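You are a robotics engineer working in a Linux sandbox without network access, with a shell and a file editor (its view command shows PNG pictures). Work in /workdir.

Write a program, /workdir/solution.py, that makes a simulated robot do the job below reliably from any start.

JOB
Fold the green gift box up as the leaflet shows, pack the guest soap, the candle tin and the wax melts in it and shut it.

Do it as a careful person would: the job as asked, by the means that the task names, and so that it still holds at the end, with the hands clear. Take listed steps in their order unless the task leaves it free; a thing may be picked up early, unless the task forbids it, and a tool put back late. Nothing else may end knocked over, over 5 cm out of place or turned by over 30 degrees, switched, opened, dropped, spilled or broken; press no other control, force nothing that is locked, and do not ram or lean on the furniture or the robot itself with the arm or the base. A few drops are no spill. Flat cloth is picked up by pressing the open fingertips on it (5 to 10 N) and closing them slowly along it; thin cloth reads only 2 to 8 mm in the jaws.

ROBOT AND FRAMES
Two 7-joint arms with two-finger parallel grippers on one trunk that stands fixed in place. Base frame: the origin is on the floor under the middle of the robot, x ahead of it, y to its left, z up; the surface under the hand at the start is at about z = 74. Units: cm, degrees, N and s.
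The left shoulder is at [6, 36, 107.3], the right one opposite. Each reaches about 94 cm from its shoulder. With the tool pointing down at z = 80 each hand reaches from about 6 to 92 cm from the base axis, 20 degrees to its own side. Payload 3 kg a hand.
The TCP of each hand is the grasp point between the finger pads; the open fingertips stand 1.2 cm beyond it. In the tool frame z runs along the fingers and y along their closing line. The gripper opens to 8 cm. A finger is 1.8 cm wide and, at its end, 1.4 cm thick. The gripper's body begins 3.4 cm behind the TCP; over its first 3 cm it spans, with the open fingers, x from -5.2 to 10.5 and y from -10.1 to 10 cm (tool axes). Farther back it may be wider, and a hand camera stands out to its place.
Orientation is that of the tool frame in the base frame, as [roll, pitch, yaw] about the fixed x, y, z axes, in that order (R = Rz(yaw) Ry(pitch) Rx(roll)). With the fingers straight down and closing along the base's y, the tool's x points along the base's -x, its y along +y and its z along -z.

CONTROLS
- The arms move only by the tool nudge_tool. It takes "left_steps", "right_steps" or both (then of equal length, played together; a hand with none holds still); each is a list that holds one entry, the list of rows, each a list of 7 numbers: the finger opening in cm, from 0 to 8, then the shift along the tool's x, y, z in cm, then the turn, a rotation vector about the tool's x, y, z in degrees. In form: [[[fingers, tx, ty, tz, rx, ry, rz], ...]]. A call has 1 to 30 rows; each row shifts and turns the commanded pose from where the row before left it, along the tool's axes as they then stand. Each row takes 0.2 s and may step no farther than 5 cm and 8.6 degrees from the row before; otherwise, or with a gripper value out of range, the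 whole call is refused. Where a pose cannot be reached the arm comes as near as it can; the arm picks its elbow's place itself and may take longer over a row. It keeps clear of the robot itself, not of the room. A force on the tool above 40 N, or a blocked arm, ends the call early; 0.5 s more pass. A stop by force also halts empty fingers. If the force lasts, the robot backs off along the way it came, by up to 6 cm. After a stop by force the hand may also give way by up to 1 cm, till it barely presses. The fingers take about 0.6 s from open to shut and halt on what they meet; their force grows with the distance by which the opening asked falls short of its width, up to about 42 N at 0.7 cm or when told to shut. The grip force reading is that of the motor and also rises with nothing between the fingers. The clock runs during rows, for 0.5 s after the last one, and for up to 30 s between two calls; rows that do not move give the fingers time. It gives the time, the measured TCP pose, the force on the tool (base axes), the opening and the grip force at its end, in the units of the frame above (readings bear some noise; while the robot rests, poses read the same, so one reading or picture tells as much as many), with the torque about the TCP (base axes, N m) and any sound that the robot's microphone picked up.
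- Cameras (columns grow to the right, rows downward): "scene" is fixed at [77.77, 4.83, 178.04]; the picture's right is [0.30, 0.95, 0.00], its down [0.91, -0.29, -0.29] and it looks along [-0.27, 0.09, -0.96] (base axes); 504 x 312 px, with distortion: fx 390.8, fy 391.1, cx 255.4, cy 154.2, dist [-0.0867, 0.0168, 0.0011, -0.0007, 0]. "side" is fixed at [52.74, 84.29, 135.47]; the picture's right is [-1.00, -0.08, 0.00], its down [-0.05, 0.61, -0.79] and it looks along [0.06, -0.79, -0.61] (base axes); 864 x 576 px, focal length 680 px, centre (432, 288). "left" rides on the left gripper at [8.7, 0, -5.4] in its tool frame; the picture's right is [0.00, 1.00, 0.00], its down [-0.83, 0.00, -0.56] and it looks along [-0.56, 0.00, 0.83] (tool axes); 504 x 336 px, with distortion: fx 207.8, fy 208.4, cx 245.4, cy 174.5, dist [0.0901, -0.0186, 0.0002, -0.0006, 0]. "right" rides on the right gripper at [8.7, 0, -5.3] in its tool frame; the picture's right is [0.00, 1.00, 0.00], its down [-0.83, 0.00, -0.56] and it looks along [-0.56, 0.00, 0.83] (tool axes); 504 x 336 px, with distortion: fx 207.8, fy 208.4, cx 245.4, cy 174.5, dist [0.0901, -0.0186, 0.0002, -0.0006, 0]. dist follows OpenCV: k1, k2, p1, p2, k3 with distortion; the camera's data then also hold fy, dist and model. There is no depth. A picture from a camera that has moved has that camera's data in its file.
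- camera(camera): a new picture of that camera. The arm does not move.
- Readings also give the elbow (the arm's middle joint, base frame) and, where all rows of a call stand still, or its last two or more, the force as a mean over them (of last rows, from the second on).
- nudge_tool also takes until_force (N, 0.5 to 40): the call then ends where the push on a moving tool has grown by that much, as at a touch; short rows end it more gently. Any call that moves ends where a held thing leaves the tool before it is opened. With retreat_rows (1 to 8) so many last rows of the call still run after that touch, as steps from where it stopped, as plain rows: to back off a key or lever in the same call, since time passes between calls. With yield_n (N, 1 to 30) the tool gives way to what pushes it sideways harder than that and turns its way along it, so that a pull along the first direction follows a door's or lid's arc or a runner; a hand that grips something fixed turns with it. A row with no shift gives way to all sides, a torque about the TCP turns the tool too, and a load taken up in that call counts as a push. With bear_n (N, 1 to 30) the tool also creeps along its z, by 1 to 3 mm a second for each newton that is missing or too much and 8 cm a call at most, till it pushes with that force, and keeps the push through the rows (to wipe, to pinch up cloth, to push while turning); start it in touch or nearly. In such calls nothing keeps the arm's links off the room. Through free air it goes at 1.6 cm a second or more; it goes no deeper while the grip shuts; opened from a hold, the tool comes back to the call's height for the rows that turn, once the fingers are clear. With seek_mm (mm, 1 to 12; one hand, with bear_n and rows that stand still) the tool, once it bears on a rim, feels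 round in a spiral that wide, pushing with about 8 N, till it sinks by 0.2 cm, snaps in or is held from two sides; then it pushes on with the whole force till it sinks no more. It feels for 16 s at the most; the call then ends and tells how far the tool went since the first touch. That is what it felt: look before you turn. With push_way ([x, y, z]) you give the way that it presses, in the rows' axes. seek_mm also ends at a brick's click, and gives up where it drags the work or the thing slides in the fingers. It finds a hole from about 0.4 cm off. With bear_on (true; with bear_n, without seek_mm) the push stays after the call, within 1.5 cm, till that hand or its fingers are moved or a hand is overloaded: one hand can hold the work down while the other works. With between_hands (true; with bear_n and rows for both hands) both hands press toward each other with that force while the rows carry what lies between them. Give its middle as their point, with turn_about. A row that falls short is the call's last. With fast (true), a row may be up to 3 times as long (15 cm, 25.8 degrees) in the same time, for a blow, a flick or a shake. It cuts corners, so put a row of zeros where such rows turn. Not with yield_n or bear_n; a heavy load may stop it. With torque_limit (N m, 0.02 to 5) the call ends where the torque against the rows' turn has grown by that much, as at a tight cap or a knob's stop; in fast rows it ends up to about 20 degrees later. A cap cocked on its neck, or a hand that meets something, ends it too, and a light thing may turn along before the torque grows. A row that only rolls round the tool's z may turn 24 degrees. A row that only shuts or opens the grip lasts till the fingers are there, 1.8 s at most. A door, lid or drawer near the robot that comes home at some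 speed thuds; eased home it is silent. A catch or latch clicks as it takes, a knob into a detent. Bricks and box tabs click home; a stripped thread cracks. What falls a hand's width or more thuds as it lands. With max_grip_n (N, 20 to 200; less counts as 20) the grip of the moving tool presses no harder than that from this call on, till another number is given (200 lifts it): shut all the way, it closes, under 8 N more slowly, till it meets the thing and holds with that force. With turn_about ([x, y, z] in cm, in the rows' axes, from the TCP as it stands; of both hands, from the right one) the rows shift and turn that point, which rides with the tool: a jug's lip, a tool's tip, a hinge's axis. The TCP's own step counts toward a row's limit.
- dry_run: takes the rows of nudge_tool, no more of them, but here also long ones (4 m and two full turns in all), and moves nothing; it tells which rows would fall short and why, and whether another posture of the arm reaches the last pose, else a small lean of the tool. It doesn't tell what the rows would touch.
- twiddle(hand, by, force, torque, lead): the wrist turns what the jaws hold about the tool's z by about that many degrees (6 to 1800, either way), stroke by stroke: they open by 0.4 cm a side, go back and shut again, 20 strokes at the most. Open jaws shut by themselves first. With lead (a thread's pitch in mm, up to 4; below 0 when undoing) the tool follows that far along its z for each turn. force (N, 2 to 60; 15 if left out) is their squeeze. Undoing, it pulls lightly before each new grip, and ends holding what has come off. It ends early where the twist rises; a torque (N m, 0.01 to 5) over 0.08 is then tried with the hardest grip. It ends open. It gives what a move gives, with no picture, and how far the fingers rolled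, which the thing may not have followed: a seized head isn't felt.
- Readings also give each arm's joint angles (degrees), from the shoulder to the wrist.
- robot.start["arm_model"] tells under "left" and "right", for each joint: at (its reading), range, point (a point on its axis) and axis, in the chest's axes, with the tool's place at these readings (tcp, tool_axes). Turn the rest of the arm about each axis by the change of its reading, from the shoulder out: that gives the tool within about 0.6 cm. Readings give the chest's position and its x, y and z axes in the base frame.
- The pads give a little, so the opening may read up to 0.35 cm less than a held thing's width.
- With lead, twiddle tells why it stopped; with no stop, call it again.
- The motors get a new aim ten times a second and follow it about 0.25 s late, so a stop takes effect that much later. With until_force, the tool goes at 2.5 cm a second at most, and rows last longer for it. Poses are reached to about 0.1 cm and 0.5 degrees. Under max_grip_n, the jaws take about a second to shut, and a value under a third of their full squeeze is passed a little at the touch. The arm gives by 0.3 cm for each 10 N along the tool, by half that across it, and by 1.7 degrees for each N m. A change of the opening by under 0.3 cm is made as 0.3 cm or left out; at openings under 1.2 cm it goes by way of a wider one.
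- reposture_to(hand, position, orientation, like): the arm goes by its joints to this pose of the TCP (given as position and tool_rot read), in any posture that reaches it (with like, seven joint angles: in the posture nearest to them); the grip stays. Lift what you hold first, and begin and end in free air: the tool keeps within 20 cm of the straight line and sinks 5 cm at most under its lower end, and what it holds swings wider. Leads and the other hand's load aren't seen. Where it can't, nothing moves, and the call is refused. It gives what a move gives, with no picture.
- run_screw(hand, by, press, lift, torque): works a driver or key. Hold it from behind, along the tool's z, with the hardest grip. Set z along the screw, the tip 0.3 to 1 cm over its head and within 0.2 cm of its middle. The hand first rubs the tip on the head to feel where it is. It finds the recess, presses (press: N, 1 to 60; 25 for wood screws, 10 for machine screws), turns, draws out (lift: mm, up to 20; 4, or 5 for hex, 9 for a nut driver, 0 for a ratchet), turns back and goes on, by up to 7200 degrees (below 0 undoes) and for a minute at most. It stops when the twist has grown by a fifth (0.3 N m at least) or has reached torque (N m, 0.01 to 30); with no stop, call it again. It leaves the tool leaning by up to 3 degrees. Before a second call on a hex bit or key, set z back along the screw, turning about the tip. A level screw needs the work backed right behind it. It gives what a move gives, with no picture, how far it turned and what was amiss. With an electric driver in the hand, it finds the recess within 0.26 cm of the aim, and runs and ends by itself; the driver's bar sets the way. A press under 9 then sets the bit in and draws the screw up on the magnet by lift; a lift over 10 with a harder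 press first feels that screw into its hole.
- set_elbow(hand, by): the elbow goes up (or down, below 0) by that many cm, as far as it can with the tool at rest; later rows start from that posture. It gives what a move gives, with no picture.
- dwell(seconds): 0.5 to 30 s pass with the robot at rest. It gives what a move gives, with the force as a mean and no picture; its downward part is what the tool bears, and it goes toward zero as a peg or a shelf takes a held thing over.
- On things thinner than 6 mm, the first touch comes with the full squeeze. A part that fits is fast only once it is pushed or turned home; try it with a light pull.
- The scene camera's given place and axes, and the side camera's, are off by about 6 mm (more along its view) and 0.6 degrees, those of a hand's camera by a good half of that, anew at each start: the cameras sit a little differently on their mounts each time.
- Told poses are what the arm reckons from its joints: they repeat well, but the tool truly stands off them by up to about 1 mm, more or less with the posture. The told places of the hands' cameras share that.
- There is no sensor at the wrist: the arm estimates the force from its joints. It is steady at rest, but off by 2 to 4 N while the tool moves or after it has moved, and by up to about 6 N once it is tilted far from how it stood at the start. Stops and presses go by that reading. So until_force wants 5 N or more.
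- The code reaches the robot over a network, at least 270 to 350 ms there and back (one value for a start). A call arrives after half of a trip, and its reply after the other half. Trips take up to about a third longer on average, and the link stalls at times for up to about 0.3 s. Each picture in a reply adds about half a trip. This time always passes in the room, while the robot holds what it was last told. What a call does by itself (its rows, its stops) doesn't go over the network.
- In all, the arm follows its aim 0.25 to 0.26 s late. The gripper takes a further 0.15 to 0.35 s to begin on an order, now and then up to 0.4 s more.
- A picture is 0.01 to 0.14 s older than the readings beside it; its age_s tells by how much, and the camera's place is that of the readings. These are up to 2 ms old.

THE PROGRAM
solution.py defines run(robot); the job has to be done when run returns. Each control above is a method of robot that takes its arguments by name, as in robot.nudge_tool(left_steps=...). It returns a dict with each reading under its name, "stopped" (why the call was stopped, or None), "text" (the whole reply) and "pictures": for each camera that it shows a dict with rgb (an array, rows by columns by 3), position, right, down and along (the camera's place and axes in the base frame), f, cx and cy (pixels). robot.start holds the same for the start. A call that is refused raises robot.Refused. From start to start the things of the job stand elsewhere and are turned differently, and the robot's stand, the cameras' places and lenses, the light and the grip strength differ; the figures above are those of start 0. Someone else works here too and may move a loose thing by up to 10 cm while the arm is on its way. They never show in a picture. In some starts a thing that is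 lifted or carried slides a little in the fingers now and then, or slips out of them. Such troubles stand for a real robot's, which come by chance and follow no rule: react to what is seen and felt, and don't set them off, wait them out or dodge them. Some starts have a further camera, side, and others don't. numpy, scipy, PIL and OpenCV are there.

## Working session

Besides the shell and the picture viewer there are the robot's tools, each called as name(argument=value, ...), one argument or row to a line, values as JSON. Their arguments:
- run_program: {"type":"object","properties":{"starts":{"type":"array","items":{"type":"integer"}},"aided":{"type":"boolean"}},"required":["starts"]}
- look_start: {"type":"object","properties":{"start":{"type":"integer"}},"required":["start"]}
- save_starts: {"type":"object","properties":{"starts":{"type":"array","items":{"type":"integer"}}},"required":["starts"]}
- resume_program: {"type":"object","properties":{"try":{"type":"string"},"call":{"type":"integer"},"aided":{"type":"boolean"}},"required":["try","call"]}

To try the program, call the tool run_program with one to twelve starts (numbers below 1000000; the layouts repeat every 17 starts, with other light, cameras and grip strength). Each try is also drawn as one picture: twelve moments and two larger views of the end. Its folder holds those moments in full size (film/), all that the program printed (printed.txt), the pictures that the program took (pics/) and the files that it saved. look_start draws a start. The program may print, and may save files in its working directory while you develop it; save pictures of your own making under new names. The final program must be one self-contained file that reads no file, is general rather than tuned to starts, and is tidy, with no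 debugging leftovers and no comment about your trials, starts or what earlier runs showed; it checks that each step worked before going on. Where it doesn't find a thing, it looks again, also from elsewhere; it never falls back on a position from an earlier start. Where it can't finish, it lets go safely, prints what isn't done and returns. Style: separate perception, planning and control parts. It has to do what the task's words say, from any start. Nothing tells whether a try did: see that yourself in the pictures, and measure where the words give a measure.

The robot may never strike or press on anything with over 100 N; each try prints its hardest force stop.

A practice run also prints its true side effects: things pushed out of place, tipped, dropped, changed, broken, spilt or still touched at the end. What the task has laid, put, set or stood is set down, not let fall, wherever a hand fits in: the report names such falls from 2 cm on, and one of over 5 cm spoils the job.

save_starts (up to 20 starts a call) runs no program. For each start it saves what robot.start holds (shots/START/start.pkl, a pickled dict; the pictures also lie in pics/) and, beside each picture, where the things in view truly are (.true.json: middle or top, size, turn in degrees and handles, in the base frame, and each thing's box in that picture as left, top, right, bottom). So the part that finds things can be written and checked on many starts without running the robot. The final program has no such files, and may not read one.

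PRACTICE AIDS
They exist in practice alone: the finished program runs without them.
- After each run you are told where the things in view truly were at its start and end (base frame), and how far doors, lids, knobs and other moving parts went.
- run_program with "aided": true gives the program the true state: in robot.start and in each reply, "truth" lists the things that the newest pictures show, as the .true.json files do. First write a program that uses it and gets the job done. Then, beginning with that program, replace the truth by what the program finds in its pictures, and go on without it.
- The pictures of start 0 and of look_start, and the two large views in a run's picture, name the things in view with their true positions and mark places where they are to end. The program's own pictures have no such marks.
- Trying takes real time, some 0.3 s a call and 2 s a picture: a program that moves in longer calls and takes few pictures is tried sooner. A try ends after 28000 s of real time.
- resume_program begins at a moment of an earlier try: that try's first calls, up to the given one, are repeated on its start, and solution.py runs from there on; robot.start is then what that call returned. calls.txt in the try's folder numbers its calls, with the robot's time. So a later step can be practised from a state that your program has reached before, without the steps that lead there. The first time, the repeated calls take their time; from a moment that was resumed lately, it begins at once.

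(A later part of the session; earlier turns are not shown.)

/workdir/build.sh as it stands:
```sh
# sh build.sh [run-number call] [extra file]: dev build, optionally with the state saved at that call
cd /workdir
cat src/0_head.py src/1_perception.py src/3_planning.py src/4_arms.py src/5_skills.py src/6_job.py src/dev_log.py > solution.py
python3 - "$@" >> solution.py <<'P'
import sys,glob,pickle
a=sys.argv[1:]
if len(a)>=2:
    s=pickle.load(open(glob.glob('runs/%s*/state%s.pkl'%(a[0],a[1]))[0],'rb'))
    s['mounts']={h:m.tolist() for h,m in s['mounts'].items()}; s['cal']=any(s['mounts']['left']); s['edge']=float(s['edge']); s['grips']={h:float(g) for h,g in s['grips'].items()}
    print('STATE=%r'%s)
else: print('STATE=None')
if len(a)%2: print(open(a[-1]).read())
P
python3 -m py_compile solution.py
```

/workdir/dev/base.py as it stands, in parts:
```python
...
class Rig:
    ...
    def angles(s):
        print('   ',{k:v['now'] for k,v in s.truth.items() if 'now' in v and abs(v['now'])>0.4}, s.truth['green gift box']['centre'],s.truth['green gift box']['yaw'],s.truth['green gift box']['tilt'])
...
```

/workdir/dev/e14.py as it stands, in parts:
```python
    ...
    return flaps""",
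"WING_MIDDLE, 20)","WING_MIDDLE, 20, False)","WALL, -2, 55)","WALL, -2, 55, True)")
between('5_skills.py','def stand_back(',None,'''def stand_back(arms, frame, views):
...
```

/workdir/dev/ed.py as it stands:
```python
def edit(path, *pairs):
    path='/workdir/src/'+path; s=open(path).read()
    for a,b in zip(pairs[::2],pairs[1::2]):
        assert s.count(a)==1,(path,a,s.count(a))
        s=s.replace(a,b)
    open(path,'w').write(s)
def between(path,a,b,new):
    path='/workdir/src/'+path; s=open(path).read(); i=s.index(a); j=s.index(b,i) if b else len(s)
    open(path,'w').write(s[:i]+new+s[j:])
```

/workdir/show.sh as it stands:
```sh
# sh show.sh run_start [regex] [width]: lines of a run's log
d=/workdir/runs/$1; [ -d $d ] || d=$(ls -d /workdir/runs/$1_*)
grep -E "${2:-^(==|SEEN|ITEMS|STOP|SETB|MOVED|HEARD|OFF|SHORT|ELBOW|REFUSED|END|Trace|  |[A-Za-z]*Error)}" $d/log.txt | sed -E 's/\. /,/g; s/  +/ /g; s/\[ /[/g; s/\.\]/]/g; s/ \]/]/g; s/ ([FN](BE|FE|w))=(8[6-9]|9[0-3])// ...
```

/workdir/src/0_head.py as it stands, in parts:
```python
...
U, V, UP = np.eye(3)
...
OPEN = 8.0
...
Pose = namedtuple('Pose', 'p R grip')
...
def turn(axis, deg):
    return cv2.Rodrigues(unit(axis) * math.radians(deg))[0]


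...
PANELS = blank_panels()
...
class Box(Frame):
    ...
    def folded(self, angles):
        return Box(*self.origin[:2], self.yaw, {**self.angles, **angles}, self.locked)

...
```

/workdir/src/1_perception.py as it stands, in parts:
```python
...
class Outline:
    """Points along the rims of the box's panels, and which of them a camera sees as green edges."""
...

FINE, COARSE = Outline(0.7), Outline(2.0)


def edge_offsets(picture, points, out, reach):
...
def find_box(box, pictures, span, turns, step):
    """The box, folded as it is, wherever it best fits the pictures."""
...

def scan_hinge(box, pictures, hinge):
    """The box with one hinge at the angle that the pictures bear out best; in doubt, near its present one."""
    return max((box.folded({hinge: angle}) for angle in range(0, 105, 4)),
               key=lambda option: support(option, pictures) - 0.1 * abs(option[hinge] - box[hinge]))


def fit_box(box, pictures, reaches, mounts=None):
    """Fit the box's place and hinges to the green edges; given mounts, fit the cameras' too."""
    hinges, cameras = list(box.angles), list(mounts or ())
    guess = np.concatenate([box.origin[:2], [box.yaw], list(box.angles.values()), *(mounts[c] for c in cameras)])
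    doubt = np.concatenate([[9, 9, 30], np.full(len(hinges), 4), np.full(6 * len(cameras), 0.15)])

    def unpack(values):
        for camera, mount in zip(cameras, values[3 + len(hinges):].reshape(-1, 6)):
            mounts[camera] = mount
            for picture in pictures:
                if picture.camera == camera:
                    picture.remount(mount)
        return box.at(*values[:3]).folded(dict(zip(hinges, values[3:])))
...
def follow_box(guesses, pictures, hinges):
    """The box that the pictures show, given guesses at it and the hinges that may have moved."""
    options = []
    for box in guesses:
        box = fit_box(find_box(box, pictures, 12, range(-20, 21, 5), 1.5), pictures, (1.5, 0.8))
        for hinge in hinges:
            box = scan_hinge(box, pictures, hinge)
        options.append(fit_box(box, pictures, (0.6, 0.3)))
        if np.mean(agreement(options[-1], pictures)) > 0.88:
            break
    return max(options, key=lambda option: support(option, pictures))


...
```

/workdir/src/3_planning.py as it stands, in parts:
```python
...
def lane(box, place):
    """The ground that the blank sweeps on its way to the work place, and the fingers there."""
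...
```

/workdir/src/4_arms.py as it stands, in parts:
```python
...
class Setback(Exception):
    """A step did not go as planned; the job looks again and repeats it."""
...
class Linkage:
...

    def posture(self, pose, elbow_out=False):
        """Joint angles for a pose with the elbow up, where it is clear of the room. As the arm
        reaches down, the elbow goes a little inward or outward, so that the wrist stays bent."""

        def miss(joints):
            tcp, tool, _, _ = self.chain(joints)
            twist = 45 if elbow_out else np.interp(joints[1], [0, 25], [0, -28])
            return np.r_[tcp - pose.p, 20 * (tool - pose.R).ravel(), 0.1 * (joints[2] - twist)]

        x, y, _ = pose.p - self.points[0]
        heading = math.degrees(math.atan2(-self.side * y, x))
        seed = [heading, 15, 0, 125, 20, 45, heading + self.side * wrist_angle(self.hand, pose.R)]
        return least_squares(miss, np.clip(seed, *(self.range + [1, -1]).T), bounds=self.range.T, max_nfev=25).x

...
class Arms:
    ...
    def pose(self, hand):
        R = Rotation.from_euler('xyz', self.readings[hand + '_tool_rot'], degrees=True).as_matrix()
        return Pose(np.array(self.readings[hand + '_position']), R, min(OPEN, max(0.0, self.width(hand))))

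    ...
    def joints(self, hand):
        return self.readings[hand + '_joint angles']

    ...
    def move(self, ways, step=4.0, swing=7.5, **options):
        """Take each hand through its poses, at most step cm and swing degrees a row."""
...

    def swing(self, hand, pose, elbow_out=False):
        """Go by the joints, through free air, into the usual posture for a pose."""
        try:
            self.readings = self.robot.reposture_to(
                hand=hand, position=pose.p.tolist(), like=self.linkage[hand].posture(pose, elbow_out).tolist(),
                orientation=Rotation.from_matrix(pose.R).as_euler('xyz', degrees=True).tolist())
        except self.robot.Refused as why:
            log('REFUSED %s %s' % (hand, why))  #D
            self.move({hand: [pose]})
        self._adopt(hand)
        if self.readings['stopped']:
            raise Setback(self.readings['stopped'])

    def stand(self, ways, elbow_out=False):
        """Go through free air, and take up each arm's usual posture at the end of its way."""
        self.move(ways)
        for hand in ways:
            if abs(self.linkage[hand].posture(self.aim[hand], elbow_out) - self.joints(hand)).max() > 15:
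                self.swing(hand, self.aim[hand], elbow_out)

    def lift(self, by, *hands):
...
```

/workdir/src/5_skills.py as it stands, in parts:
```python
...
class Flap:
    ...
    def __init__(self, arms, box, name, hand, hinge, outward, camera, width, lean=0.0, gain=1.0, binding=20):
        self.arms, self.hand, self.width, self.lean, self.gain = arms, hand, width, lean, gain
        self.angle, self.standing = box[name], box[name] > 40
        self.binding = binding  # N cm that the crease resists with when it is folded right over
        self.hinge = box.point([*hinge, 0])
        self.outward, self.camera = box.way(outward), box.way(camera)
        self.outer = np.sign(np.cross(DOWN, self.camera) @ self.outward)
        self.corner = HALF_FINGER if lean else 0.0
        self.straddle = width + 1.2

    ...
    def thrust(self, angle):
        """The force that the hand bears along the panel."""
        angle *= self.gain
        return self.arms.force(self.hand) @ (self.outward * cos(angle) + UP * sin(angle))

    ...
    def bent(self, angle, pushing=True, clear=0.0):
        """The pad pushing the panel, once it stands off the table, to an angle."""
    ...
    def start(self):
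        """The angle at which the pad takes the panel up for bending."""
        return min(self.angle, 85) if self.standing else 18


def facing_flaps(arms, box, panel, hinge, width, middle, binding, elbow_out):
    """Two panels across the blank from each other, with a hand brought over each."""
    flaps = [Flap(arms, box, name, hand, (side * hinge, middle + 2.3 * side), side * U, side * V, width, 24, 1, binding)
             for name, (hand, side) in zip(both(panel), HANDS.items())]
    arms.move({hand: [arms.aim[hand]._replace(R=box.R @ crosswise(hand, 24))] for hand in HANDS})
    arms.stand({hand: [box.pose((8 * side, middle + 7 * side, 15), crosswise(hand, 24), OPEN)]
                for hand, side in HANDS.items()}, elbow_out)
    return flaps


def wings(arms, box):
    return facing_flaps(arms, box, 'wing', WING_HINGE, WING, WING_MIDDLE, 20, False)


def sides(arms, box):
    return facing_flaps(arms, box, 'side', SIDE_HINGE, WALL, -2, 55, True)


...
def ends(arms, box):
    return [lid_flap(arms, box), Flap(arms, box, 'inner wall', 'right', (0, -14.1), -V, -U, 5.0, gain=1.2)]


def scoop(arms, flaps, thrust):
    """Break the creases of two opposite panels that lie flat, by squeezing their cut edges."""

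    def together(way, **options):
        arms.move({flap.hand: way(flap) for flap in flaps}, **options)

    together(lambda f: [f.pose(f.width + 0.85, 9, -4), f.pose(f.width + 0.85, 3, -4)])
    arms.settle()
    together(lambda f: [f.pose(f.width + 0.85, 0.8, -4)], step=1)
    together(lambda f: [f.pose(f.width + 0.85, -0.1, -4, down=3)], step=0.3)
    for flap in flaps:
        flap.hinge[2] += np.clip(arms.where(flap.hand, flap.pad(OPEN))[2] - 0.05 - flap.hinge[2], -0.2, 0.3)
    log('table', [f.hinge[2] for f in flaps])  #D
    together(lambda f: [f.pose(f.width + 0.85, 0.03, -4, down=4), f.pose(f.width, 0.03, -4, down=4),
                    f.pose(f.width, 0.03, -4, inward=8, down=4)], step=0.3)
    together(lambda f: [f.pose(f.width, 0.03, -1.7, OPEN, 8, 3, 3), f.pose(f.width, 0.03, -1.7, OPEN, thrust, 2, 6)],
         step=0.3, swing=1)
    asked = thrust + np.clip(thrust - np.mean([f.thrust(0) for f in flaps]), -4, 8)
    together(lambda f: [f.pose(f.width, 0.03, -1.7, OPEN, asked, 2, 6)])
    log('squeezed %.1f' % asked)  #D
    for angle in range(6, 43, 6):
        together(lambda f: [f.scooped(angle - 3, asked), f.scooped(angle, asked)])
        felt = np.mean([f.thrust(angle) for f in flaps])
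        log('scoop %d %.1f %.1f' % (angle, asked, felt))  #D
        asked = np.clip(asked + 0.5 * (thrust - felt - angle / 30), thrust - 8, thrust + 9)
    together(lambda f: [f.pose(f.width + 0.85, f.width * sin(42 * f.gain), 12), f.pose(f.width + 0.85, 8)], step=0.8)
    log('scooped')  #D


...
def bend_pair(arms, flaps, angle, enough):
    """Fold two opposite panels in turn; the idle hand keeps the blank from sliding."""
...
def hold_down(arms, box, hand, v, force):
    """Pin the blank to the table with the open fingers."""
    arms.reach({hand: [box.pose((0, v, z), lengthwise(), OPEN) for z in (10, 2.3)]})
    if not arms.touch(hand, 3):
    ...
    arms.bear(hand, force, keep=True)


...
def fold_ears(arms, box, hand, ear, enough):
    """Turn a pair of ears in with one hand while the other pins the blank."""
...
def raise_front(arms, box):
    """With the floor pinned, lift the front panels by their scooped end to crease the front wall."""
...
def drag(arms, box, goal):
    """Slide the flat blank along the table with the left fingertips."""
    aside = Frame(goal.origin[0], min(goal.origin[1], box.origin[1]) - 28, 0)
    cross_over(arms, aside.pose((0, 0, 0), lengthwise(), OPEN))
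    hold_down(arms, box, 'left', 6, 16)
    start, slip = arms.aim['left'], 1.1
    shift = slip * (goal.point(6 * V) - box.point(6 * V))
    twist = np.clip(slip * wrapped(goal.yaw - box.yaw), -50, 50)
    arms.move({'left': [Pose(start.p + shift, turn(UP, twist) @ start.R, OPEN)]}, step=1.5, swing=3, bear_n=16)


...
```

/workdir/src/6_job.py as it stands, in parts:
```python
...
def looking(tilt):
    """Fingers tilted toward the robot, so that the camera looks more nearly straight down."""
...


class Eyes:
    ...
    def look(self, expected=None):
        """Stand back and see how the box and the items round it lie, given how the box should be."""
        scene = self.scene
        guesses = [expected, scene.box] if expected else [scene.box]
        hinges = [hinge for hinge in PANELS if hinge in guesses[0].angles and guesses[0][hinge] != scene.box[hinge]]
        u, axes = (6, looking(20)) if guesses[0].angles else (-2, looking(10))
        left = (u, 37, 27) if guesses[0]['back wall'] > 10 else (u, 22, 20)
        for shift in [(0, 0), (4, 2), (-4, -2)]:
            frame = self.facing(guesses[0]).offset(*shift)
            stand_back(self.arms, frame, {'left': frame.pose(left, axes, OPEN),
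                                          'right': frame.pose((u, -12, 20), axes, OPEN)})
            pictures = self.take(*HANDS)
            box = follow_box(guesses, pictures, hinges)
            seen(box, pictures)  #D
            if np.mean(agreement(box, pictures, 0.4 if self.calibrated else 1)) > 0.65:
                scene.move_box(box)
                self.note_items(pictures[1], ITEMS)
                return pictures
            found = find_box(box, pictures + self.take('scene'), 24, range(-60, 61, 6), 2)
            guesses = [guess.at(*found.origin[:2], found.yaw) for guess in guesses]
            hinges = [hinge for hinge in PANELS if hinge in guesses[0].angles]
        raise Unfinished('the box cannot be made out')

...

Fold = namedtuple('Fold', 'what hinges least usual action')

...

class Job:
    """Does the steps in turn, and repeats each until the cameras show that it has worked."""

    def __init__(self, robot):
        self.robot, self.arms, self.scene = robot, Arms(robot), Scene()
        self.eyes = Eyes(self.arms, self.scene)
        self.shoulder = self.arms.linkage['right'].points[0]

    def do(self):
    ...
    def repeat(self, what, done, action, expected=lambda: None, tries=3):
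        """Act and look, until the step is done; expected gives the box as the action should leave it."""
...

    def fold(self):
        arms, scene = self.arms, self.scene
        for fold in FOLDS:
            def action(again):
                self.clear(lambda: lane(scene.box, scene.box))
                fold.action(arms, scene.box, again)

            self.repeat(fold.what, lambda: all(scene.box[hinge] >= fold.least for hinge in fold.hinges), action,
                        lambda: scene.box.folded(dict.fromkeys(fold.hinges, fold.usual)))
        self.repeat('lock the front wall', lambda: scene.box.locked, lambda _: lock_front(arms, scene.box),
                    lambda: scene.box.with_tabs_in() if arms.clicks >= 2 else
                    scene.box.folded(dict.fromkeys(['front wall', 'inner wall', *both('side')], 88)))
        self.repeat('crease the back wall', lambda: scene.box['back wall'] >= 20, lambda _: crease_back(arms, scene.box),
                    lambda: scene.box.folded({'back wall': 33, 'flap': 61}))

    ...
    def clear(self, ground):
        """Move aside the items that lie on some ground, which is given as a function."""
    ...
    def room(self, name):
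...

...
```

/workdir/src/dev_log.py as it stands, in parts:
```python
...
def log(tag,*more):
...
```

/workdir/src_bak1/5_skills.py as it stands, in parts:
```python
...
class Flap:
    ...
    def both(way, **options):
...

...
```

```bash
cd /workdir; sed -n 134,165p src/5_skills.py; sh show.sh 086_start9 '.' 200 | head -120; cat dev/kinsim.py | head -70
```

```text
def bend(arms, flap, angle):
    """Fold a straddled panel over to an angle, and come back with it."""
    arms.move({flap.hand: [flap.bent(a) for a in [*np.arange(flap.start(), angle - 2, 5), angle]]}, step=1)
    log('bent')  #D
    if angle > 140:
        wanted = flap.bent(angle, pushing=False)
        short = np.clip(arms.pose(flap.hand).p[2] - wanted.p[2], 0, 0.4)
        arms.move({flap.hand: [shifted(arms.aim[flap.hand], 1.3 * short * DOWN)] * 2}, step=0.2)
        log('short %.2f' % short)  #D
    arms.move({flap.hand: [flap.bent(a, False) for a in [*np.arange(angle, 92, -8), 90]]}, step=1)
    flap.standing = True


def bend_pair(arms, flaps, angle, enough):
    """Fold two opposite panels in turn; the idle hand keeps the blank from sliding."""
    straddle(arms, flaps)
    for flap, idle in zip(flaps, flaps[::-1]):
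        if flap.angle < enough:
            if idle.standing:
                arms.move({idle.hand: [idle.pose(CARD / 2, idle.width - 3.6, 0, idle.straddle)]}, step=0.7)
            bend(arms, flap, angle)
    arms.move({f.hand: [f.pose(3, f.width - 1.5, 0, f.straddle), f.pose(3, 10, 0, f.straddle)] for f in flaps}, step=1)
    log('released')  #D


def hold_down(arms, box, hand, v, force):
    """Pin the blank to the table with the open fingers."""
    arms.reach({hand: [box.pose((0, v, z), lengthwise(), OPEN) for z in (10, 2.3)]})
    if not arms.touch(hand, 3):
        raise Setback('the %s hand did not meet the blank' % hand)
    arms.bear(hand, force, keep=True)
== measure how the cameras sit 0 #0 t=0
SEEN 0.93 [66.17 14.55] 1.9 err [-0.13 -0.15] -0.1 #5
ITEMS c*[70.54 -18.19] 0 e0.0/0 #5
calibrated 0.98 {'left': array([-0.1 , 0.26, 0.16, -0.1 , -0.51, 0.22]), 'right': array([-0.3 , 0.29, 0.07, -0.24, -0.03, 0.03])} l[1.91 29.83 20.02] F[2, 1,-0] g8.0 r[-2.14 -8.12 20.01] F[-1,-1, 1] g
SEEN 0.98 [66.37 14.58] 1.8 err [0.07 -0.12] -0.2 #13
ITEMS c*[70.74 -18.53] 0 e0.4/0 #13
== bring the blank within reach 0 #13 t=26
== find the items and clear them out of the way 0 #13 t=26
ITEMS c*[70.74 -18.33] 0 e0.3/0 g*[59.59 -25.7] 88 e0.4/0 w*[67.09 -28.3] 154 e0.3/1 #16
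ITEMS c*[70.34 -18.33] 0 e0.2/0 g*[59.29 -25.6] 90 e0.2/2 w*[67.09 -28.3] 154 e0.3/1 #19
MOVED candle tin [0.5 2.6 0,] #20
ITEMS c*[71.57 -13.23] 0 e0.1/0 g*[59.29 -25.6] 90 e0.2/2 w[67.09 -28.3] 154 e0.3/1 #21
ITEMS c*[71.57 -13.13] 0 e0.0/0 g[59.29 -25.6] 90 e0.2/2 w[67.09 -28.3] 154 e0.3/1 #25
gripped l[-1.93 21.87 19.97] F[4, 1,-0] g8.0 r[4.26 -28.06 1.01] F[1,-1, 2] g5.1 [66.3, 14.7] 2.0 0 #28
carried l[-1.93 21.88 19.97] F[1, 0,-1] g8.0 r[3.27 -52.89 4.16] F[0,0, 0] g5.1 [66.3, 14.7] 2.0 0 #31
down l[-1.93 21.89 19.97] F[1, 0,-1] g8.0 r[3.37 -52.94 1.1] F[1,-2, 1] g5.1 [66.3, 14.7] 2.0 0 #32
SEEN 0.97 [66.37 14.57] 1.7 err [0.07 -0.13] -0.3 #40
ITEMS g[59.29 -25.6] 90 e0.2/2 w[67.09 -28.3] 154 e0.3/1 c[71.36 -38,] 90 e0.1/0 #40
STOP stopped in row 3 (left hand): the force on the tool passed its limit at 40 N (the readings are from after the stop); #46
SETBACK stopped in row 3 (left hand): the force on the tool passed its limit at 40 N (the readings are from l[0.19 5.8 0.35] F[2,2,0] g8.0 r[-6.07 -35.81 28.96] F[0,-1,-0] g8.0 [65.8, 13.9] 1.0 0 #46
SEEN 0.96 [65.84 13.76] 1.4 err [0.04 -0.14] 0.4 #52
ITEMS g*[59.46 -25.7] 88 e0.3/0 w*[67.16 -28.5] 154 e0.5/1 c*[71.36 -38,] 90 e0.1/0 #52
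== bring the blank within reach 1 #52 t=98
SEEN 0.97 [61.31 7.49] -0.8 err [0.01 -0.11] 0.2 #63
ITEMS g*[59.46 -25.7] 88 e0.3/0 w*[67.16 -28.5] 154 e0.5/1 c*[71.77 -38.51] 0 e0.6/0 #63
== break the creases of the wings 0 #63 t=120
OFF left [-0.18 -0.05 -0.83] [11, 9, -8, 128, 35, 48,-113] #64
OFF left [-0.3 -0.12 -0.86] [5, 31, -13, 103, 37, 57,-122] #65
OFF left [-0.32 -0.18 -0.89] [7, 45, -10, 97, 41, 51,-120] #67
table [np.float64(74.06960826972904), np.float64(73.96999841666742)] l[8.71 24.79 0.75] F[1,2,6] g8.0 r[-8.81 21.57 0.64] F[1,-1, 8] g8.0 [61.3, 7.6] -1.0 0 #70
squeezed 23.7 l[7.81 24.79 0.58] F[24, 4, 8] g8.0 r[-7.84 21.53 0.44] F[-25, -1, 7] g8.0 [61.6, 7.5] 0.0 0 #73
scoop 6 23.7 24.3 l[7.58 24.93 0.7] F[25, 6, 2] g8.0 r[-7.97 21.44 0.65] F[-23, -3, 2] g8.0 Fw=3 Nw=5 [61.9, 7.5] 0.0 0 #74
scoop 12 23.5 25.3 l[7.94 24.81 0.93] F[27, 7, 2] g8.0 r[-7.54 21.56 0.91] F[-24, -3, 2] g8.0 Fw=9 Nw=11 [61.9, 7.5] 1.0 0 #75
scoop 18 22.6 23.9 l[7.89 24.72 1.19] F[24, 7, 4] g8.0 r[-7.45 21.5 1.1] F[-25, -3, 2] g8.0 Fw=15 Nw=16 [61.9, 7.6] 1.0 0 #76
scoop 24 22.4 24.9 l[7.73 24.71 1.42] F[29, 7, 4] g8.0 r[-7.27 21.48 1.32] F[-22, -5, 5] g8.0 Fw=22 Nw=23 [61.9, 7.6] 1.0 0 #77
scoop 30 21.6 23.3 l[7.53 24.73 1.7] F[24, 6, 8] g8.0 r[-7.13 21.47 1.59] F[-21, -1, 7] g8.0 Fw=29 Nw=29 [61.9, 7.6] 1.0 0 #78
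scoop 36 21.4 23.0 l[7.34 24.82 1.88] F[23, 6, 9] g8.0 r[-6.91 21.57 1.8] F[-21, -2, 8] g8.0 Fw=34 Nw=35 [61.9, 7.5] 1.0 0 #79
scoop 42 21.3 22.6 l[7.06 24.81 2.12] F[22, 7,12] g8.0 r[-6.72 21.57 1.93] F[-20, -3, 10] g8.0 Fw=41 Nw=40 [61.9, 7.5] 1.0 0 #80
scooped l[8.48 24.8 8.55] F[2, 2,-0] g8.0 r[-9.04 22.01 8.28] F[0,0,-0] g8.0 Fw=17 Nw=16 [61.9, 7.4] 0.0 0 #81
SEEN 0.92 [62.04 7.27] 0.4 Fw=16 Nw=49 err [0.14 -0.13] 0.4 Nw=32 #85
ITEMS g*[59.54 -25.71] 88 e0.4/0 w*[67.14 -28.41] 154 e0.4/1 c[71.77 -38.51] 0 e0.6/0 #85
== stand the wings up 0 #85 t=162
bent l[2.74 24.86 1.44] F[2,2,1] g5.4 r[-4.12 21.91 0.99] F[-1,0, 1] g5.4 Fw=16 Nw=14 [61.6, 7.2] 2.0 0 #92
short 0.00 l[2.74 24.83 1.47] F[3,3,1] g5.4 r[-4.12 21.91 0.99] F[-1,0, 1] g5.4 Fw=16 Nw=14 [61.6, 7.2] 2.0 0 #93
bent l[6.32 24.75 1.15] F[3,4,2] g5.4 r[-0.79 21.73 1.33] F[-1,-1, 1] g5.4 Fw=10 Nw=14 [61.6, 7.2] 2.0 0 #96
short 0.00 l[6.32 24.75 1.15] F[3,3,2] g5.4 r[-0.83 21.7 1.27] F[-1,-1, 0] g5.4 Fw=10 Nw=14 [61.6, 7.2] 2.0 0 #97
released l[9.03 24.61 10.46] F[3, 0,-2] g5.4 r[-7.06 21.93 10.34] F[-1, 0,-1] g5.4 Fw=13 Nw=14 [61.7, 7.3] 2.0 0 #99
SEEN 0.96 [61.77 7.12] 1.8 Fw=13 Nw=52 err [0.07 -0.18] -0.2 Nw=38 #103
ITEMS g*[59.54 -25.71] 86 e0.4/-2 w*[67.14 -28.41] 154 e0.4/1 c[71.77 -38.51] 0 e0.6/0 #103
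== stand the wings up 1 #103 t=213
bent l[2.5 24.77 1.39] F[4, 3,-0] g5.4 r[-4.35 21.93 1.07] F[0,-1, 1] g5.4 Fw=13 Nw=14 [61.4, 7.1] 3.0 0 #110
short 0.00 l[2.51 24.76 1.41] F[3, 3,-1] g5.4 r[-4.35 21.93 1.07] F[0,-1, 1] g5.4 Fw=13 Nw=14 [61.4, 7.1] 3.0 0 #111
bent l[6.19 24.83 1.17] F[2,1,2] g5.4 r[-0.91 21.72 1.18] F[0, 0,-0] g5.4 Fw=10 Nw=14 [61.3, 7.0] 3.0 0 #114
short 0.00 l[6.19 24.82 1.17] F[2,1,2] g5.4 r[-0.93 21.76 1.21] F[0,0,-1] g5.4 Fw=10 Nw=14 [61.3, 7.0] 3.0 0 #115
released l[8.89 24.82 10.46] F[1, 2,-2] g5.4 r[-7.27 22.15 10.36] F[0,-1,-1] g5.4 Fw=13 Nw=14 [61.4, 7.0] 3.0 0 #117
SEEN 0.89 [61.49 6.9] 3.5 Fw=20 Nw=68 err [0.09 -0.1] 0.5 Fw=7 Nw=54 #121
ITEMS g*[59.54 -25.71] 86 e0.4/-2 w*[67.12 -28.45] 154 e0.4/1 c[71.77 -38.51] 0 e0.6/0 #121
== stand the wings up 2 #121 t=264
bent l[2.7 24.84 1.08] F[3, 1,-0] g5.4 r[-4.12 22.03 0.95] F[-1,-1, 1] g5.4 Fw=14 Nw=12 [61.0, 6.8] 5.0 0 #130
short 0.00 l[2.7 24.83 1.09] F[3, 1,-0] g5.4 r[-4.12 22.03 0.95] F[-1,-1, 0] g5.4 Fw=14 Nw=12 [61.0, 6.8] 5.0 0 #131
bent l[6.3 24.74 1,] F[3,1,3] g5.4 r[-0.8 21.75 0.96] F[-2, 0, 1] g5.4 Fw=8 Nw=12 [61.0, 6.8] 5.0 0 #134
short 0.00 l[6.3 24.74 1,] F[2,1,3] g5.4 r[-0.79 21.74 1,] F[-2, 1, 1] g5.4 Fw=8 Nw=12 [61.0, 6.8] 5.0 0 #135
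released l[9.03 24.54 10.34] F[2, 2,-1] g5.4 r[-7.08 21.97 10.28] F[0,-2,-2] g5.4 Fw=13 Nw=12 [61.1, 6.9] 5.0 0 #137
SEEN 0.96 [61.19 6.71] 4.6 Fw=13 Nw=51 err [0.09 -0.19] -0.4 Nw=39 #141
ITEMS g*[59.54 -25.71] 88 e0.4/0 w*[67.12 -28.45] 154 e0.4/1 c[71.77 -38.51] 0 e0.6/0 #141
STOPPED could not stand the wings up l[7, 21.78 19.95] F[2, 0,-0] g8.0 r[5.96 -12.13 19.84] F[1,-1,-1] g8.0 Fw=13 Nw=12 [61.1, 6.9] 5.0 0 #141
END t=319 real=265 l[7, 21.78 19.95] F[2, 0,-0] g8.0 r[5.96 -12.13 19.84] F[1,-1,-1] g8.0 Fw=13 Nw=12 [61.1, 6.9] 5.0 0 #141
from iksim import *
def seg(a,b,c,d):
    s=np.linspace(0,1,8)[:,None]; P=a+s*(b-a); Q=c+s*(d-c); return np.linalg.norm(P[:,None]-Q[None],axis=2).min()
class Bot:
    class Refused(Exception): pass
    def __init__(s,q):
        s.q=dict(q); s.g={h:8 for h in HANDS}; s.reset(); s.start={**MODEL,**s.read()}; s.cmd={h:L[h].chain(s.q[h])[:2] for h in HANDS}
    def reset(s): s.m=dict(margin=(999,''),spin=(0,''),elbow=0,apart=999,miss=0,sw=0)
    def read(s,stopped=None):
        r={'stopped':stopped}
        for h in HANDS:
            t,T,_,_=L[h].chain(s.q[h]); r.update({h+'_position':t,h+'_tool_rot':Rotation.from_matrix(T).as_euler('xyz',degrees=True),h+'_contact_force':[0,0,0],h+'_grip_width':s.g[h],h+'_joint angles':s.q[h]})
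        return r
    def note(s):
        C={h:L[h].chain(s.q[h]) for h in HANDS}
        for h in HANDS:
            d=np.minimum(s.q[h]-L[h].range[:,0],L[h].range[:,1]-s.q[h]); d[3]*=3; s.m['margin']=min(s.m['margin'],(int(d.min()),h[0]+str(d.argmin()+1)))
        s.m['elbow']=min(s.m['elbow'],round(float(C['right'][2][3][1])))
        S={h:[(C[h][2][3],C[h][2][4]),(C[h][2][4],C[h][2][6])] for h in HANDS}
        s.m['apart']=min(s.m['apart'],round(min(seg(*a,*b) for a in S['left'] for b in S['right'])))
    def nudge_tool(s,**k):
        rows={h:k[h+'_steps'][0] for h in HANDS if h+'_steps' in k}; n=len(next(iter(rows.values()))); stop=None
        if k.get('until_force')==5: n=int(n*.6); stop='as was asked'
        for i in range(n):
            for h,r in rows.items():
                p,R=s.cmd[h]; g,*v=r[i]; p=p+R@v[:3]; R=R@Rotation.from_rotvec(v[3:],degrees=True).as_matrix(); s.cmd[h]=(p,R); s.g[h]=g
                q=step(h,s.q[h],p,R); d=abs(q-s.q[h]); s.m['spin']=max(s.m['spin'],(int(d.max()/max(1,np.linalg.norm(v[3:])/3,np.linalg.norm(v[:3]))),h[0]+str(d.argmax()+1))); s.q[h]=q
            s.note()
        return s.read(stop)
    def reposture_to(s,hand,position,orientation,like):
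        q0=s.q[hand]; s.m['sw']+=1
        for k in np.linspace(0,1,6): s.q[hand]=q0+k*(np.array(like)-q0); s.note()
        s.cmd[hand]=L[hand].chain(s.q[hand])[:2]; s.m['miss']=max(s.m['miss'],round(np.linalg.norm(s.cmd[hand][0]-position),1)); return s.read()
def views(box,up):
    u,axes=(6,looking(20)); return {'left':box.pose((u,37,27) if up else (u,22,20),axes,OPEN),'right':box.pose((u,-12,20),axes,OPEN)}
def trial(x,y,yaw,only=None):
    steps=[(f.what[-14:],(lambda a,b,f=f:f.action(a,b,0)),dict.fromkeys(f.hinges,f.usual)) for f in FOLDS]+[('lock',lock_front,{}),('back',crease_back,{'back wall':33}),('shut',shut_lid,{})]
    box=Box(x,y,yaw); out=[]
    for i,(tag,act,res) in enumerate(steps):
        if only is None or i in only:
            bot=Bot({h:L[h].posture(p) for h,p in views(box,box['back wall']).items()}); a=Arms(bot); a.clicks=2
            act(a,box); stand_back(a,box,views(box,res.get('back wall') or box['back wall'])); out.append((tag,bot.m))
        box=box.folded(res)
    return out
def show(places,only=None):
    R=[trial(*p,only) for p in places]
    for i in range(len(R[0])): print('%-15s'%R[0][i][0],*['m%3d%s s%2d%s e%d a%2d %s|'%(*r[i][1]['margin'],*r[i][1]['spin'],r[i][1]['elbow'],r[i][1]['apart'],'!' if r[i][1]['miss']>.2 else ' ') for r in R])
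PL=[(43,2.5,-2),(46,4,4),(52,6,2),(62,6,3)]
if __name__=='__main__': show(PL)
```

```bash
cd /workdir; cat > dev/e15.py <<'E'
from ed import *
edit('4_arms.py',
'''    def posture(self, pose, elbow_out=False):
        """Joint angles for a pose with the elbow up, where it is clear of the room. As the arm
        reaches down, the elbow goes a little inward or outward, so that the wrist stays bent."""
''','''    def posture(self, pose, twist=None):
        """Joint angles for a pose with the elbow up, where it is clear of the room. Unless the upper
        arm's twist is given, the elbow goes a little inward as the arm reaches down."""
''',
'''            twist = 45 if elbow_out else np.interp(joints[1], [0, 25], [0, -28])
            return np.r_[tcp - pose.p, 20 * (tool - pose.R).ravel(), 0.1 * (joints[2] - twist)]
''','''            wanted = np.interp(joints[1], [0, 25], [0, -28]) if twist is None else twist
            return np.r_[tcp - pose.p, 20 * (tool - pose.R).ravel(), 0.1 * (joints[2] - wanted)]
''',
'def swing(self, hand, pose, elbow_out=False):','def swing(self, hand, pose, twist=None):',
'posture(pose, elbow_out).tolist()','posture(pose, twist).tolist()',
'''    def stand(self, ways, elbow_out=False):''','''    def stand(self, ways, twists=None):''',
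'''            if abs(self.linkage[hand].posture(self.aim[hand], elbow_out) - self.joints(hand)).max() > 15:
                self.swing(hand, self.aim[hand], elbow_out)
''','''            twist = twists[hand] if twists else None
            if abs(self.linkage[hand].posture(self.aim[hand], twist) - self.joints(hand)).max() > 15:
                self.swing(hand, self.aim[hand], twist)
''')
edit('5_skills.py',
'box[name] > 40','box[name] > 55',
'def facing_flaps(arms, box, panel, hinge, width, middle, binding, elbow_out):','def facing_flaps(arms, box, panel, hinge, width, middle, binding, twists=None):',
'HANDS.items()}, elbow_out)','HANDS.items()}, twists)',
'WING_MIDDLE, 20, False)','WING_MIDDLE, 20)',
'WALL, -2, 55, True)',"WALL, -2, 55, {'left': 60, 'right': 5})",
'''        felt = np.mean([f.thrust(angle) for f in flaps])
        log('scoop %d %.1f %.1f' % (angle, asked, felt))  #D
        asked = np.clip(asked + 0.5 * (thrust - felt - angle / 30), thrust - 8, thrust + 9)
''','''        felt = [f.thrust(angle) for f in flaps]
        log('scoop %d %.1f %.1f %.1f' % (angle, asked, *felt))  #D
        if min(felt) < 10 and angle <= 30:
            raise Setback('a finger slid off the edge of its panel')
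        asked = np.clip(asked + 0.5 * (thrust - np.mean(felt) - angle / 30), thrust - 8, thrust + 9)
''',
"hold_down(arms, box, 'left', 6, 16)","hold_down(arms, box, 'left', 6, 12)",
'''    arms.move({'left': [Pose(start.p + shift, turn(UP, twist) @ start.R, OPEN)]}, step=1.5, swing=3, bear_n=16)
''','''    way = [Pose(start.p + part * shift, turn(UP, part * twist) @ start.R, OPEN) for part in (0.02, 0.06, 1)]
    arms.move({'left': way}, step=0.8, swing=2, bear_n=12)
    log('dragged')  #D
''')
edit('1_perception.py',
'''FINE, COARSE = Outline(0.7), Outline(2.0)
''','''FINE, COARSE = Outline(0.7), Outline(2.0)
LOW = 25  # from above, a panel that stands less steeply than this looks flat
''',
'''def scan_hinge(box, pictures, hinge):
    """The box with one hinge at the angle that the pictures bear out best; in doubt, near its present one."""''',
'''def scan_hinge(box, pictures, hinge, likely):
    """The box with one hinge at the angle that the pictures bear out best; in doubt, near a likely one."""''',
'abs(option[hinge] - box[hinge]))','abs(option[hinge] - likely))',
'''    hinges, cameras = list(box.angles), list(mounts or ())
    guess = np.concatenate([box.origin[:2], [box.yaw], list(box.angles.values()), *(mounts[c] for c in cameras)])
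''','''    hinges, cameras = [hinge for hinge, angle in box.angles.items() if angle >= LOW], list(mounts or ())
    guess = np.concatenate([box.origin[:2], [box.yaw], [box[hinge] for hinge in hinges], *(mounts[c] for c in cameras)])
''',
'''    for box in guesses:
        box = fit_box(find_box(box, pictures, 12, range(-20, 21, 5), 1.5), pictures, (1.5, 0.8))
        for hinge in hinges:
            box = scan_hinge(box, pictures, hinge)
''','''    for guess in guesses:
        box = fit_box(find_box(guess, pictures, 12, range(-20, 21, 5), 1.5), pictures, (1.5, 0.8))
        for hinge in hinges:
            box = scan_hinge(box, pictures, hinge, guess[hinge])
''')
edit('6_job.py',
'''        u, axes = (6, looking(20)) if guesses[0].angles else (-2, looking(10))
        left = (u, 37, 27) if guesses[0]['back wall'] > 10 else (u, 22, 20)
''','''        u, z, axes = (5, 23, looking(20)) if guesses[0].angles else (-2, 20, looking(10))
        left = (u, 37, 27) if guesses[0]['back wall'] > 10 else (u, 22, z)
''',
"frame.pose((u, -12, 20), axes, OPEN)})","frame.pose((u, -12, z), axes, OPEN)})",
"            hinges = [hinge for hinge in PANELS if hinge in guesses[0].angles]\n",
"            hinges = [hinge for hinge in PANELS if guesses[0].angles.get(hinge, 0) >= LOW]\n")
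between('6_job.py',"Fold = namedtuple(","class Job:",'''Fold = namedtuple('Fold', 'what hinges rests slack action')  # rests: the angles that the hinges spring back to

FOLDS = [
    Fold('break the creases of the wings', both('wing'), (18, 18), 1,
         lambda arms, box, again: scoop(arms, wings(arms, box), 24 + 2 * again)),
    Fold('stand the wings up', both('wing'), (90, 90), 5,
         lambda arms, box, again: bend_pair(arms, wings(arms, box), 164 + 2 * again, 85)),
    Fold('break the creases of the sides', both('side'), (18, 18), 1,
         lambda arms, box, again: scoop(arms, sides(arms, box), 24 + 2 * again)),
    Fold('stand the sides up', both('side'), (78, 78), 10,
         lambda arms, box, again: bend_pair(arms, sides(arms, box), 148 + 2 * again, 68)),
    Fold('turn the back ears in', both('back ear'), (88, 88), 16,
         lambda arms, box, again: fold_ears(arms, box, 'left', 'back ear', 72)),
    Fold('turn the front ears in', both('front ear'), (88, 88), 16,
         lambda arms, box, again: fold_ears(arms, box, 'right', 'front ear', 72)),
    Fold('break the creases of the flap and the inner wall', ['flap', 'inner wall'], (19, 9), 1,
         lambda arms, box, again: scoop(arms, ends(arms, box), 24 + 2 * again)),
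    Fold('crease the front wall', ['front wall'], (39,), 19,
         lambda arms, box, again: raise_front(arms, box))]


''')
between('6_job.py',"    def fold(self):","        self.repeat('lock the front wall'",'''    def make(self, fold):
        """Make a fold. One that stays too low for the cameras counts as made once the hands have felt it."""
        scene, rests = self.scene, dict(zip(fold.hinges, fold.rests))
        shows = max(fold.rests) >= LOW

        def action(again):
            self.clear(lambda: lane(scene.box, scene.box))
            fold.action(self.arms, scene.box, again)
            if not shows:
                scene.box = scene.box.folded(rests)

        self.repeat(fold.what, lambda: all(scene.box[hinge] >= rests[hinge] - fold.slack for hinge in rests), action,
                    lambda: scene.box.folded(rests) if shows else None)

    def fold(self):
        arms, scene = self.arms, self.scene
        for fold in FOLDS:
            self.make(fold)
''')
E
cd dev && python3 e15.py && cd .. && sed -i "s/dict.fromkeys(f.hinges,f.usual)/dict(zip(f.hinges,f.rests))/; s/box.pose((u,22,20)/box.pose((u,22,23)/; s/box.pose((u,-12,20)/box.pose((u,-12,23)/; s/u,axes=(6,/u,axes=(5,/" dev/kinsim.py && sh build.sh && cd dev && sed -i 's/^def log(.*$/&/' kinsim.py && time python3 kinsim.py 2>&1 | tail -20
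```

```text
Traceback (most recent call last):
  File "/workdir/dev/kinsim.py", line 49, in <module>
    if __name__=='__main__': show(PL)
                             ~~~~^^^^
  File "/workdir/dev/kinsim.py", line 46, in show
    R=[trial(*p,only) for p in places]
       ~~~~~^^^^^^^^^
  File "/workdir/dev/kinsim.py", line 42, in trial
    act(a,box); stand_back(a,box,views(box,res.get('back wall') or box['back wall'])); out.append((tag,bot.m))
    ~~~^^^^^^^
  File "/workdir/dev/kinsim.py", line 37, in <lambda>
    steps=[(f.what[-14:],(lambda a,b,f=f:f.action(a,b,0)),dict(zip(f.hinges,f.rests))) for f in FOLDS]+[('lock',lock_front,{}),('back',crease_back,{'back wall':33}),('shut',shut_lid,{})]
                                         ~~~~~~~~^^^^^^^
  File "<string>", line 1008, in <lambda>
  File "<string>", line 515, in scoop
S.Setback: a finger slid off the edge of its panel
real	0m0.827s
user	0m0.804s
sys	0m0.088s
```

```bash
cd /workdir/dev; sed -i 's/^def seg(a,b,c,d):/Flap.thrust=lambda s,a:22\ndef seg(a,b,c,d):/' kinsim.py; time python3 kinsim.py 2>&1 | tail -20
```

```text
s of the wings  m 28l7 s 6l7 e-34 a13  | m 26l7 s 6l7 e-31 a13  | m 41l7 s 4r7 e-28 a13  | m 27r2 s 4l7 e-26 a13  |
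d the wings up  m 45r6 s 5r7 e-34 a13  | m 46r2 s 5l7 e-31 a13  | m 38r2 s 4r7 e-28 a13  | m 25r2 s 4l7 e-26 a13  |
s of the sides  m 13l6 s 5r7 e-43 a15  | m 14l6 s 5l7 e-39 a15  | m 21l6 s 4r7 e-35 a15  | m 27l2 s 4l7 e-31 a15  |
d the sides up  m 30r4 s 5r7 e-42 a14  | m 32l6 s 5l7 e-38 a14  | m 42l6 s 4r7 e-34 a14  | m 27l2 s 4l7 e-30 a14  |
e back ears in  m 11l4 s 6l5 e-35 a22  | m 17l4 s 6l5 e-32 a22  | m 34l4 s 4l7 e-27 a22  | m 45l2 s 4r4 e-21 a21  |
 front ears in  m 24r4 s 7r5 e-35 a23  | m 42l6 s 5r5 e-32 a23  | m 48l6 s 4r7 e-29 a23  | m 35r2 s 5l6 e-27 a23  |
the inner wall  m 37l6 s 6l5 e-39 a34  | m 37l6 s 6l5 e-35 a33  | m 45l6 s 3r6 e-29 a31  | m 42r2 s 4r4 e-22 a29  |
the front wall  m 42r6 s 7r5 e-36 a20  | m 44l6 s 5r5 e-34 a20  | m 49l6 s 4r5 e-31 a20  | m 50r2 s 5r4 e-25 a20  |
lock            m 45l6 s 7r7 e-37 a18  | m 44l6 s 6r7 e-33 a18  | m 50l6 s 4r7 e-27 a18  | m 48r2 s 5r4 e-23 a18  |
back            m 33l4 s 9l1 e-35 a25  | m 30l4 s 9l1 e-32 a24  | m 45l6 s 5l7 e-27 a24  | m 50r2 s 4r4 e-21 a23  |
shut            m 44l6 s 8r7 e-35 a22  | m 44l6 s 7r7 e-34 a22  | m 51l6 s 6r7 e-31 a22  | m 50r2 s 5r7 e-29 a22  |
real	0m15.707s
user	0m15.834s
sys	0m0.039s
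```

run_program(
  starts=[9,6],
  aided=true,
)

```text
start 9: the program ran to its end; ended at 974 s after 478 calls; force stops 0; side effects: none; picture: runs/087_start9/film.png
truly, at the start (base frame, cm): green gift box middle [66.3, 14.7, 74.1], turned 2.0 degrees; guest soap middle [59.3, -25.4, 75.1], turned 88.0 degrees; green gift box inside top [66.3, 14.9, 74.3], turned 2.0 degrees; candle tin middle [70.5, -18.2, 75.1], turned -165.0 degrees; wax melts middle [66.9, -28.1, 75.0], turned -27.0 degrees; green gift box left side middle [55.6, 14.4, 74.1], turned to 0.0 degrees (shut 90.0, open 0.0); green gift box left back ear middle [55.3, 25.5, 74.1], turned to 0.0 degrees (shut 90.0, open 0.0); green gift box left front ear middle [56.0, 3.1, 74.1], turned to -0.0 degrees (shut 90.0, open 0.0); green gift box back wall middle [66.0, 25.9, 74.1], turned to -0.0 degrees (shut 90.0, open 0.0); green gift box front wall middle [66.6, 3.5, 74.1], turned to -0.0 degrees (shut 90.0, open 0.0); green gift box wall top middle [66.7, 0.7, 74.1], turned to -0.0 degrees (shut 90.0, open 0.0); green gift box left lid wing middle [56.0, 36.6, 74.1], turned to 0.0 degrees (shut 90.0, open 0.0); green gift box inner wall middle [66.8, -2.1, 74.1], turned to 0.0 degrees (shut 90.0, open 0.0); green gift box right side middle [77.0, 15.0, 74.1], turned to 0.0 degrees (shut 90.0, open 0.0); green gift box lid middle [65.7, 36.5, 74.1], turned to 0.0 degrees (shut 90.0, open 0.0); green gift box right back ear middle [76.6, 26.1, 74.1], turned to 0.0 degrees (shut 90.0, open 0.0)
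truly, at the end (base frame, cm): green gift box middle [62.5, 6.4, 74.1], turned 7.0 degrees; guest soap middle [64.3, 9.8, 75.4], turned 97.0 degrees; green gift box inside top [62.5, 6.6, 74.3], turned 7.0 degrees; candle tin middle [70.0, -30.9, 76.4], turned -120.0 degrees; wax melts middle [66.8, -28.0, 75.0], turned -27.0 degrees; green gift box lid flap middle [59.3, 32.6, 87.9], turned to 58.5 degrees (shut 90.0, open 0.0); green gift box wall top middle [63.6, -1.9, 79.2], turned to 83.3 degrees (shut 90.0, open 0.0); green gift box right front ear middle [68.8, -1.2, 76.7], turned to 89.6 degrees (shut 90.0, open 0.0); green gift box front wall middle [63.6, -2.2, 76.7], turned to 89.5 degrees (shut 90.0, open 0.0); green gift box inner wall middle [63.5, -1.5, 76.8], turned to 95.8 degrees (shut 90.0, open 0.0); green gift box left front ear middle [58.3, -2.5, 76.7], turned to 89.6 degrees (shut 90.0, open 0.0); green gift box right side middle [70.6, 7.4, 76.7], turned to 89.1 degrees (shut 90.0, open 0.0); green gift box right lid wing middle [67.8, 26.1, 83.2], turned to 91.0 degrees (shut 90.0, open 0.0); green gift box lid middle [60.1, 25.9, 81.4], turned to 0.5 degrees (shut 90.0, open 0.0); green gift box left side middle [54.4, 5.4, 76.7], turned to 89.1 degrees (shut 90.0, open 0.0); green gift box left lid wing middle [52.5, 24.2, 83.2], turned to 89.0 degrees (shut 90.0, open 0.0)
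truly, parts that move: green gift box left side turns from 90 (shut) to 0 (open) degrees: 0 at the start, 0 to 139.4 on the way, 89.1 at the end; green gift box left back ear turns from 90 (shut) to 0 (open) degrees: 0 at the start, -5.7 to 168.5 on the way, 88.9 at the end; green gift box left front ear turns from 90 (shut) to 0 (open) degrees: -0 at the start, -5.6 to 167 on the way, 89.6 at the end; green gift box back wall turns from 90 (shut) to 0 (open) degrees: -0 at the start, -1.3 to 32.9 on the way, 32.9 at the end; green gift box front wall turns from 90 (shut) to 0 (open) degrees: -0 at the start, -0.1 to 90.6 on the way, 89.5 at the end; green gift box wall top turns from 90 (shut) to 0 (open) degrees: -0 at the start, -0.1 to 88.4 on the way, 83.3 at the end; green gift box left lid wing turns from 90 (shut) to 0 (open) degrees: 0 at the start, 0 to 163.6 on the way, 89 at the end; green gift box inner wall turns from 90 (shut) to 0 (open) degrees: 0 at the start, 0 to 130.2 on the way, 95.8 at the end
Setback: the candle tin slipped out of the jaws
Setback: the candle tin is nowhere to be seen
Setback: the candle tin is nowhere to be seen
Setback: the candle tin is nowhere to be seen
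Setback: the candle tin is nowhere to be seen
Setback: the candle tin is nowhere to be seen
Setback: the candle tin is nowhere to be seen
Setback: the candle tin is nowhere to be seen
Setback: the candle tin is nowhere to be seen
Setback: the candle tin is nowhere to be seen
Setback: the candle tin is nowhere to be seen
Stopped: could not pack the box. Not done: pack the candle tin, pack the wax melts, shut the box.

start 6: the program ran to its end; ended at 851 s after 383 calls; force stops 0; side effects: none; picture: runs/087_start6/film.png
truly, at the start (base frame, cm): green gift box middle [58.0, -5.0, 74.1], turned -2.0 degrees; guest soap middle [44.0, -22.3, 75.1], turned -26.0 degrees; green gift box inside top [58.0, -4.8, 74.3], turned -2.0 degrees; candle tin middle [64.4, -35.8, 75.1], turned -15.0 degrees; wax melts middle [46.7, -32.6, 75.0], turned 111.0 degrees; green gift box back wall middle [58.5, 6.2, 74.1], turned to -0.0 degrees (shut 90.0, open 0.0); green gift box right back ear middle [69.1, 5.7, 74.1], turned to 0.0 degrees (shut 90.0, open 0.0); green gift box right side middle [68.7, -5.4, 74.1], turned to -0.0 degrees (shut 90.0, open 0.0); green gift box lid middle [58.9, 16.8, 74.1], turned to 0.0 degrees (shut 90.0, open 0.0); green gift box left back ear middle [47.8, 6.6, 74.1], turned to 0.0 degrees (shut 90.0, open 0.0); green gift box right lid wing middle [68.6, 16.7, 74.1], turned to 0.0 degrees (shut 90.0, open 0.0); green gift box left side middle [47.4, -4.5, 74.1], turned to -0.0 degrees (shut 90.0, open 0.0); green gift box left lid wing middle [49.3, 17.6, 74.1], turned to 0.0 degrees (shut 90.0, open 0.0); green gift box front wall middle [57.5, -16.2, 74.1], turned to -0.0 degrees (shut 90.0, open 0.0); gift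 box leaflet middle [89.5, 11.9, 87.3], turned -103.0 degrees; green gift box right front ear middle [68.2, -16.7, 74.1], turned to -0.0 degrees (shut 90.0, open 0.0)
truly, at the end (base frame, cm): green gift box middle [53.0, 5.2, 74.1], turned 3.0 degrees; guest soap middle [55.1, 8.3, 75.4], turned -86.0 degrees; green gift box inside top [53.0, 5.4, 74.3], turned 3.0 degrees; candle tin middle [53.4, 1.5, 75.4], turned -12.0 degrees; wax melts middle [49.5, 7.5, 75.3], turned -176.0 degrees; green gift box wall top middle [53.5, -3.1, 79.2], turned to 86.4 degrees (shut 90.0, open 0.0); green gift box right front ear middle [58.8, -2.8, 76.7], turned to 89.6 degrees (shut 90.0, open 0.0); green gift box lid flap middle [53.5, -2.3, 77.0], turned to 86.9 degrees (shut 90.0, open 0.0); green gift box front wall middle [53.6, -3.4, 76.7], turned to 89.4 degrees (shut 90.0, open 0.0); green gift box inner wall middle [53.5, -2.7, 76.7], turned to 92.7 degrees (shut 90.0, open 0.0); green gift box lid middle [53.0, 6.0, 79.1], turned to 92.8 degrees (shut 90.0, open 0.0); green gift box left front ear middle [48.3, -3.4, 76.7], turned to 89.6 degrees (shut 90.0, open 0.0); green gift box right lid wing middle [60.7, 6.1, 77.2], turned to 90.2 degrees (shut 90.0, open 0.0); green gift box right side middle [61.2, 5.7, 76.7], turned to 89.3 degrees (shut 90.0, open 0.0); green gift box left lid wing middle [45.3, 5.2, 77.2], turned to 89.5 degrees (shut 90.0, open 0.0); green gift box left side middle [44.9, 4.8, 76.7], turned to 89.3 degrees (shut 90.0, open 0.0)
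truly, parts that move: green gift box back wall turns from 90 (shut) to 0 (open) degrees: -0 at the start, -0.1 to 90.5 on the way, 87.5 at the end; green gift box right back ear turns from 90 (shut) to 0 (open) degrees: 0 at the start, -15.7 to 166.7 on the way, 89.5 at the end; green gift box right side turns from 90 (shut) to 0 (open) degrees: -0 at the start, -0 to 144.6 on the way, 89.3 at the end; green gift box lid turns from 90 (shut) to 0 (open) degrees: 0 at the start, -1 to 92.8 on the way, 92.8 at the end; green gift box left back ear turns from 90 (shut) to 0 (open) degrees: 0 at the start, -8 to 168 on the way, 89.4 at the end; green gift box right lid wing turns from 90 (shut) to 0 (open) degrees: 0 at the start, 0 to 164 on the way, 90.2 at the end; green gift box left side turns from 90 (shut) to 0 (open) degrees: -0 at the start, -0 to 140.7 on the way, 89.3 at the end; green gift box left lid wing turns from 90 (shut) to 0 (open) degrees: 0 at the start, 0 to 163.4 on the way, 89.5 at the end
The box is folded, packed and shut.
```

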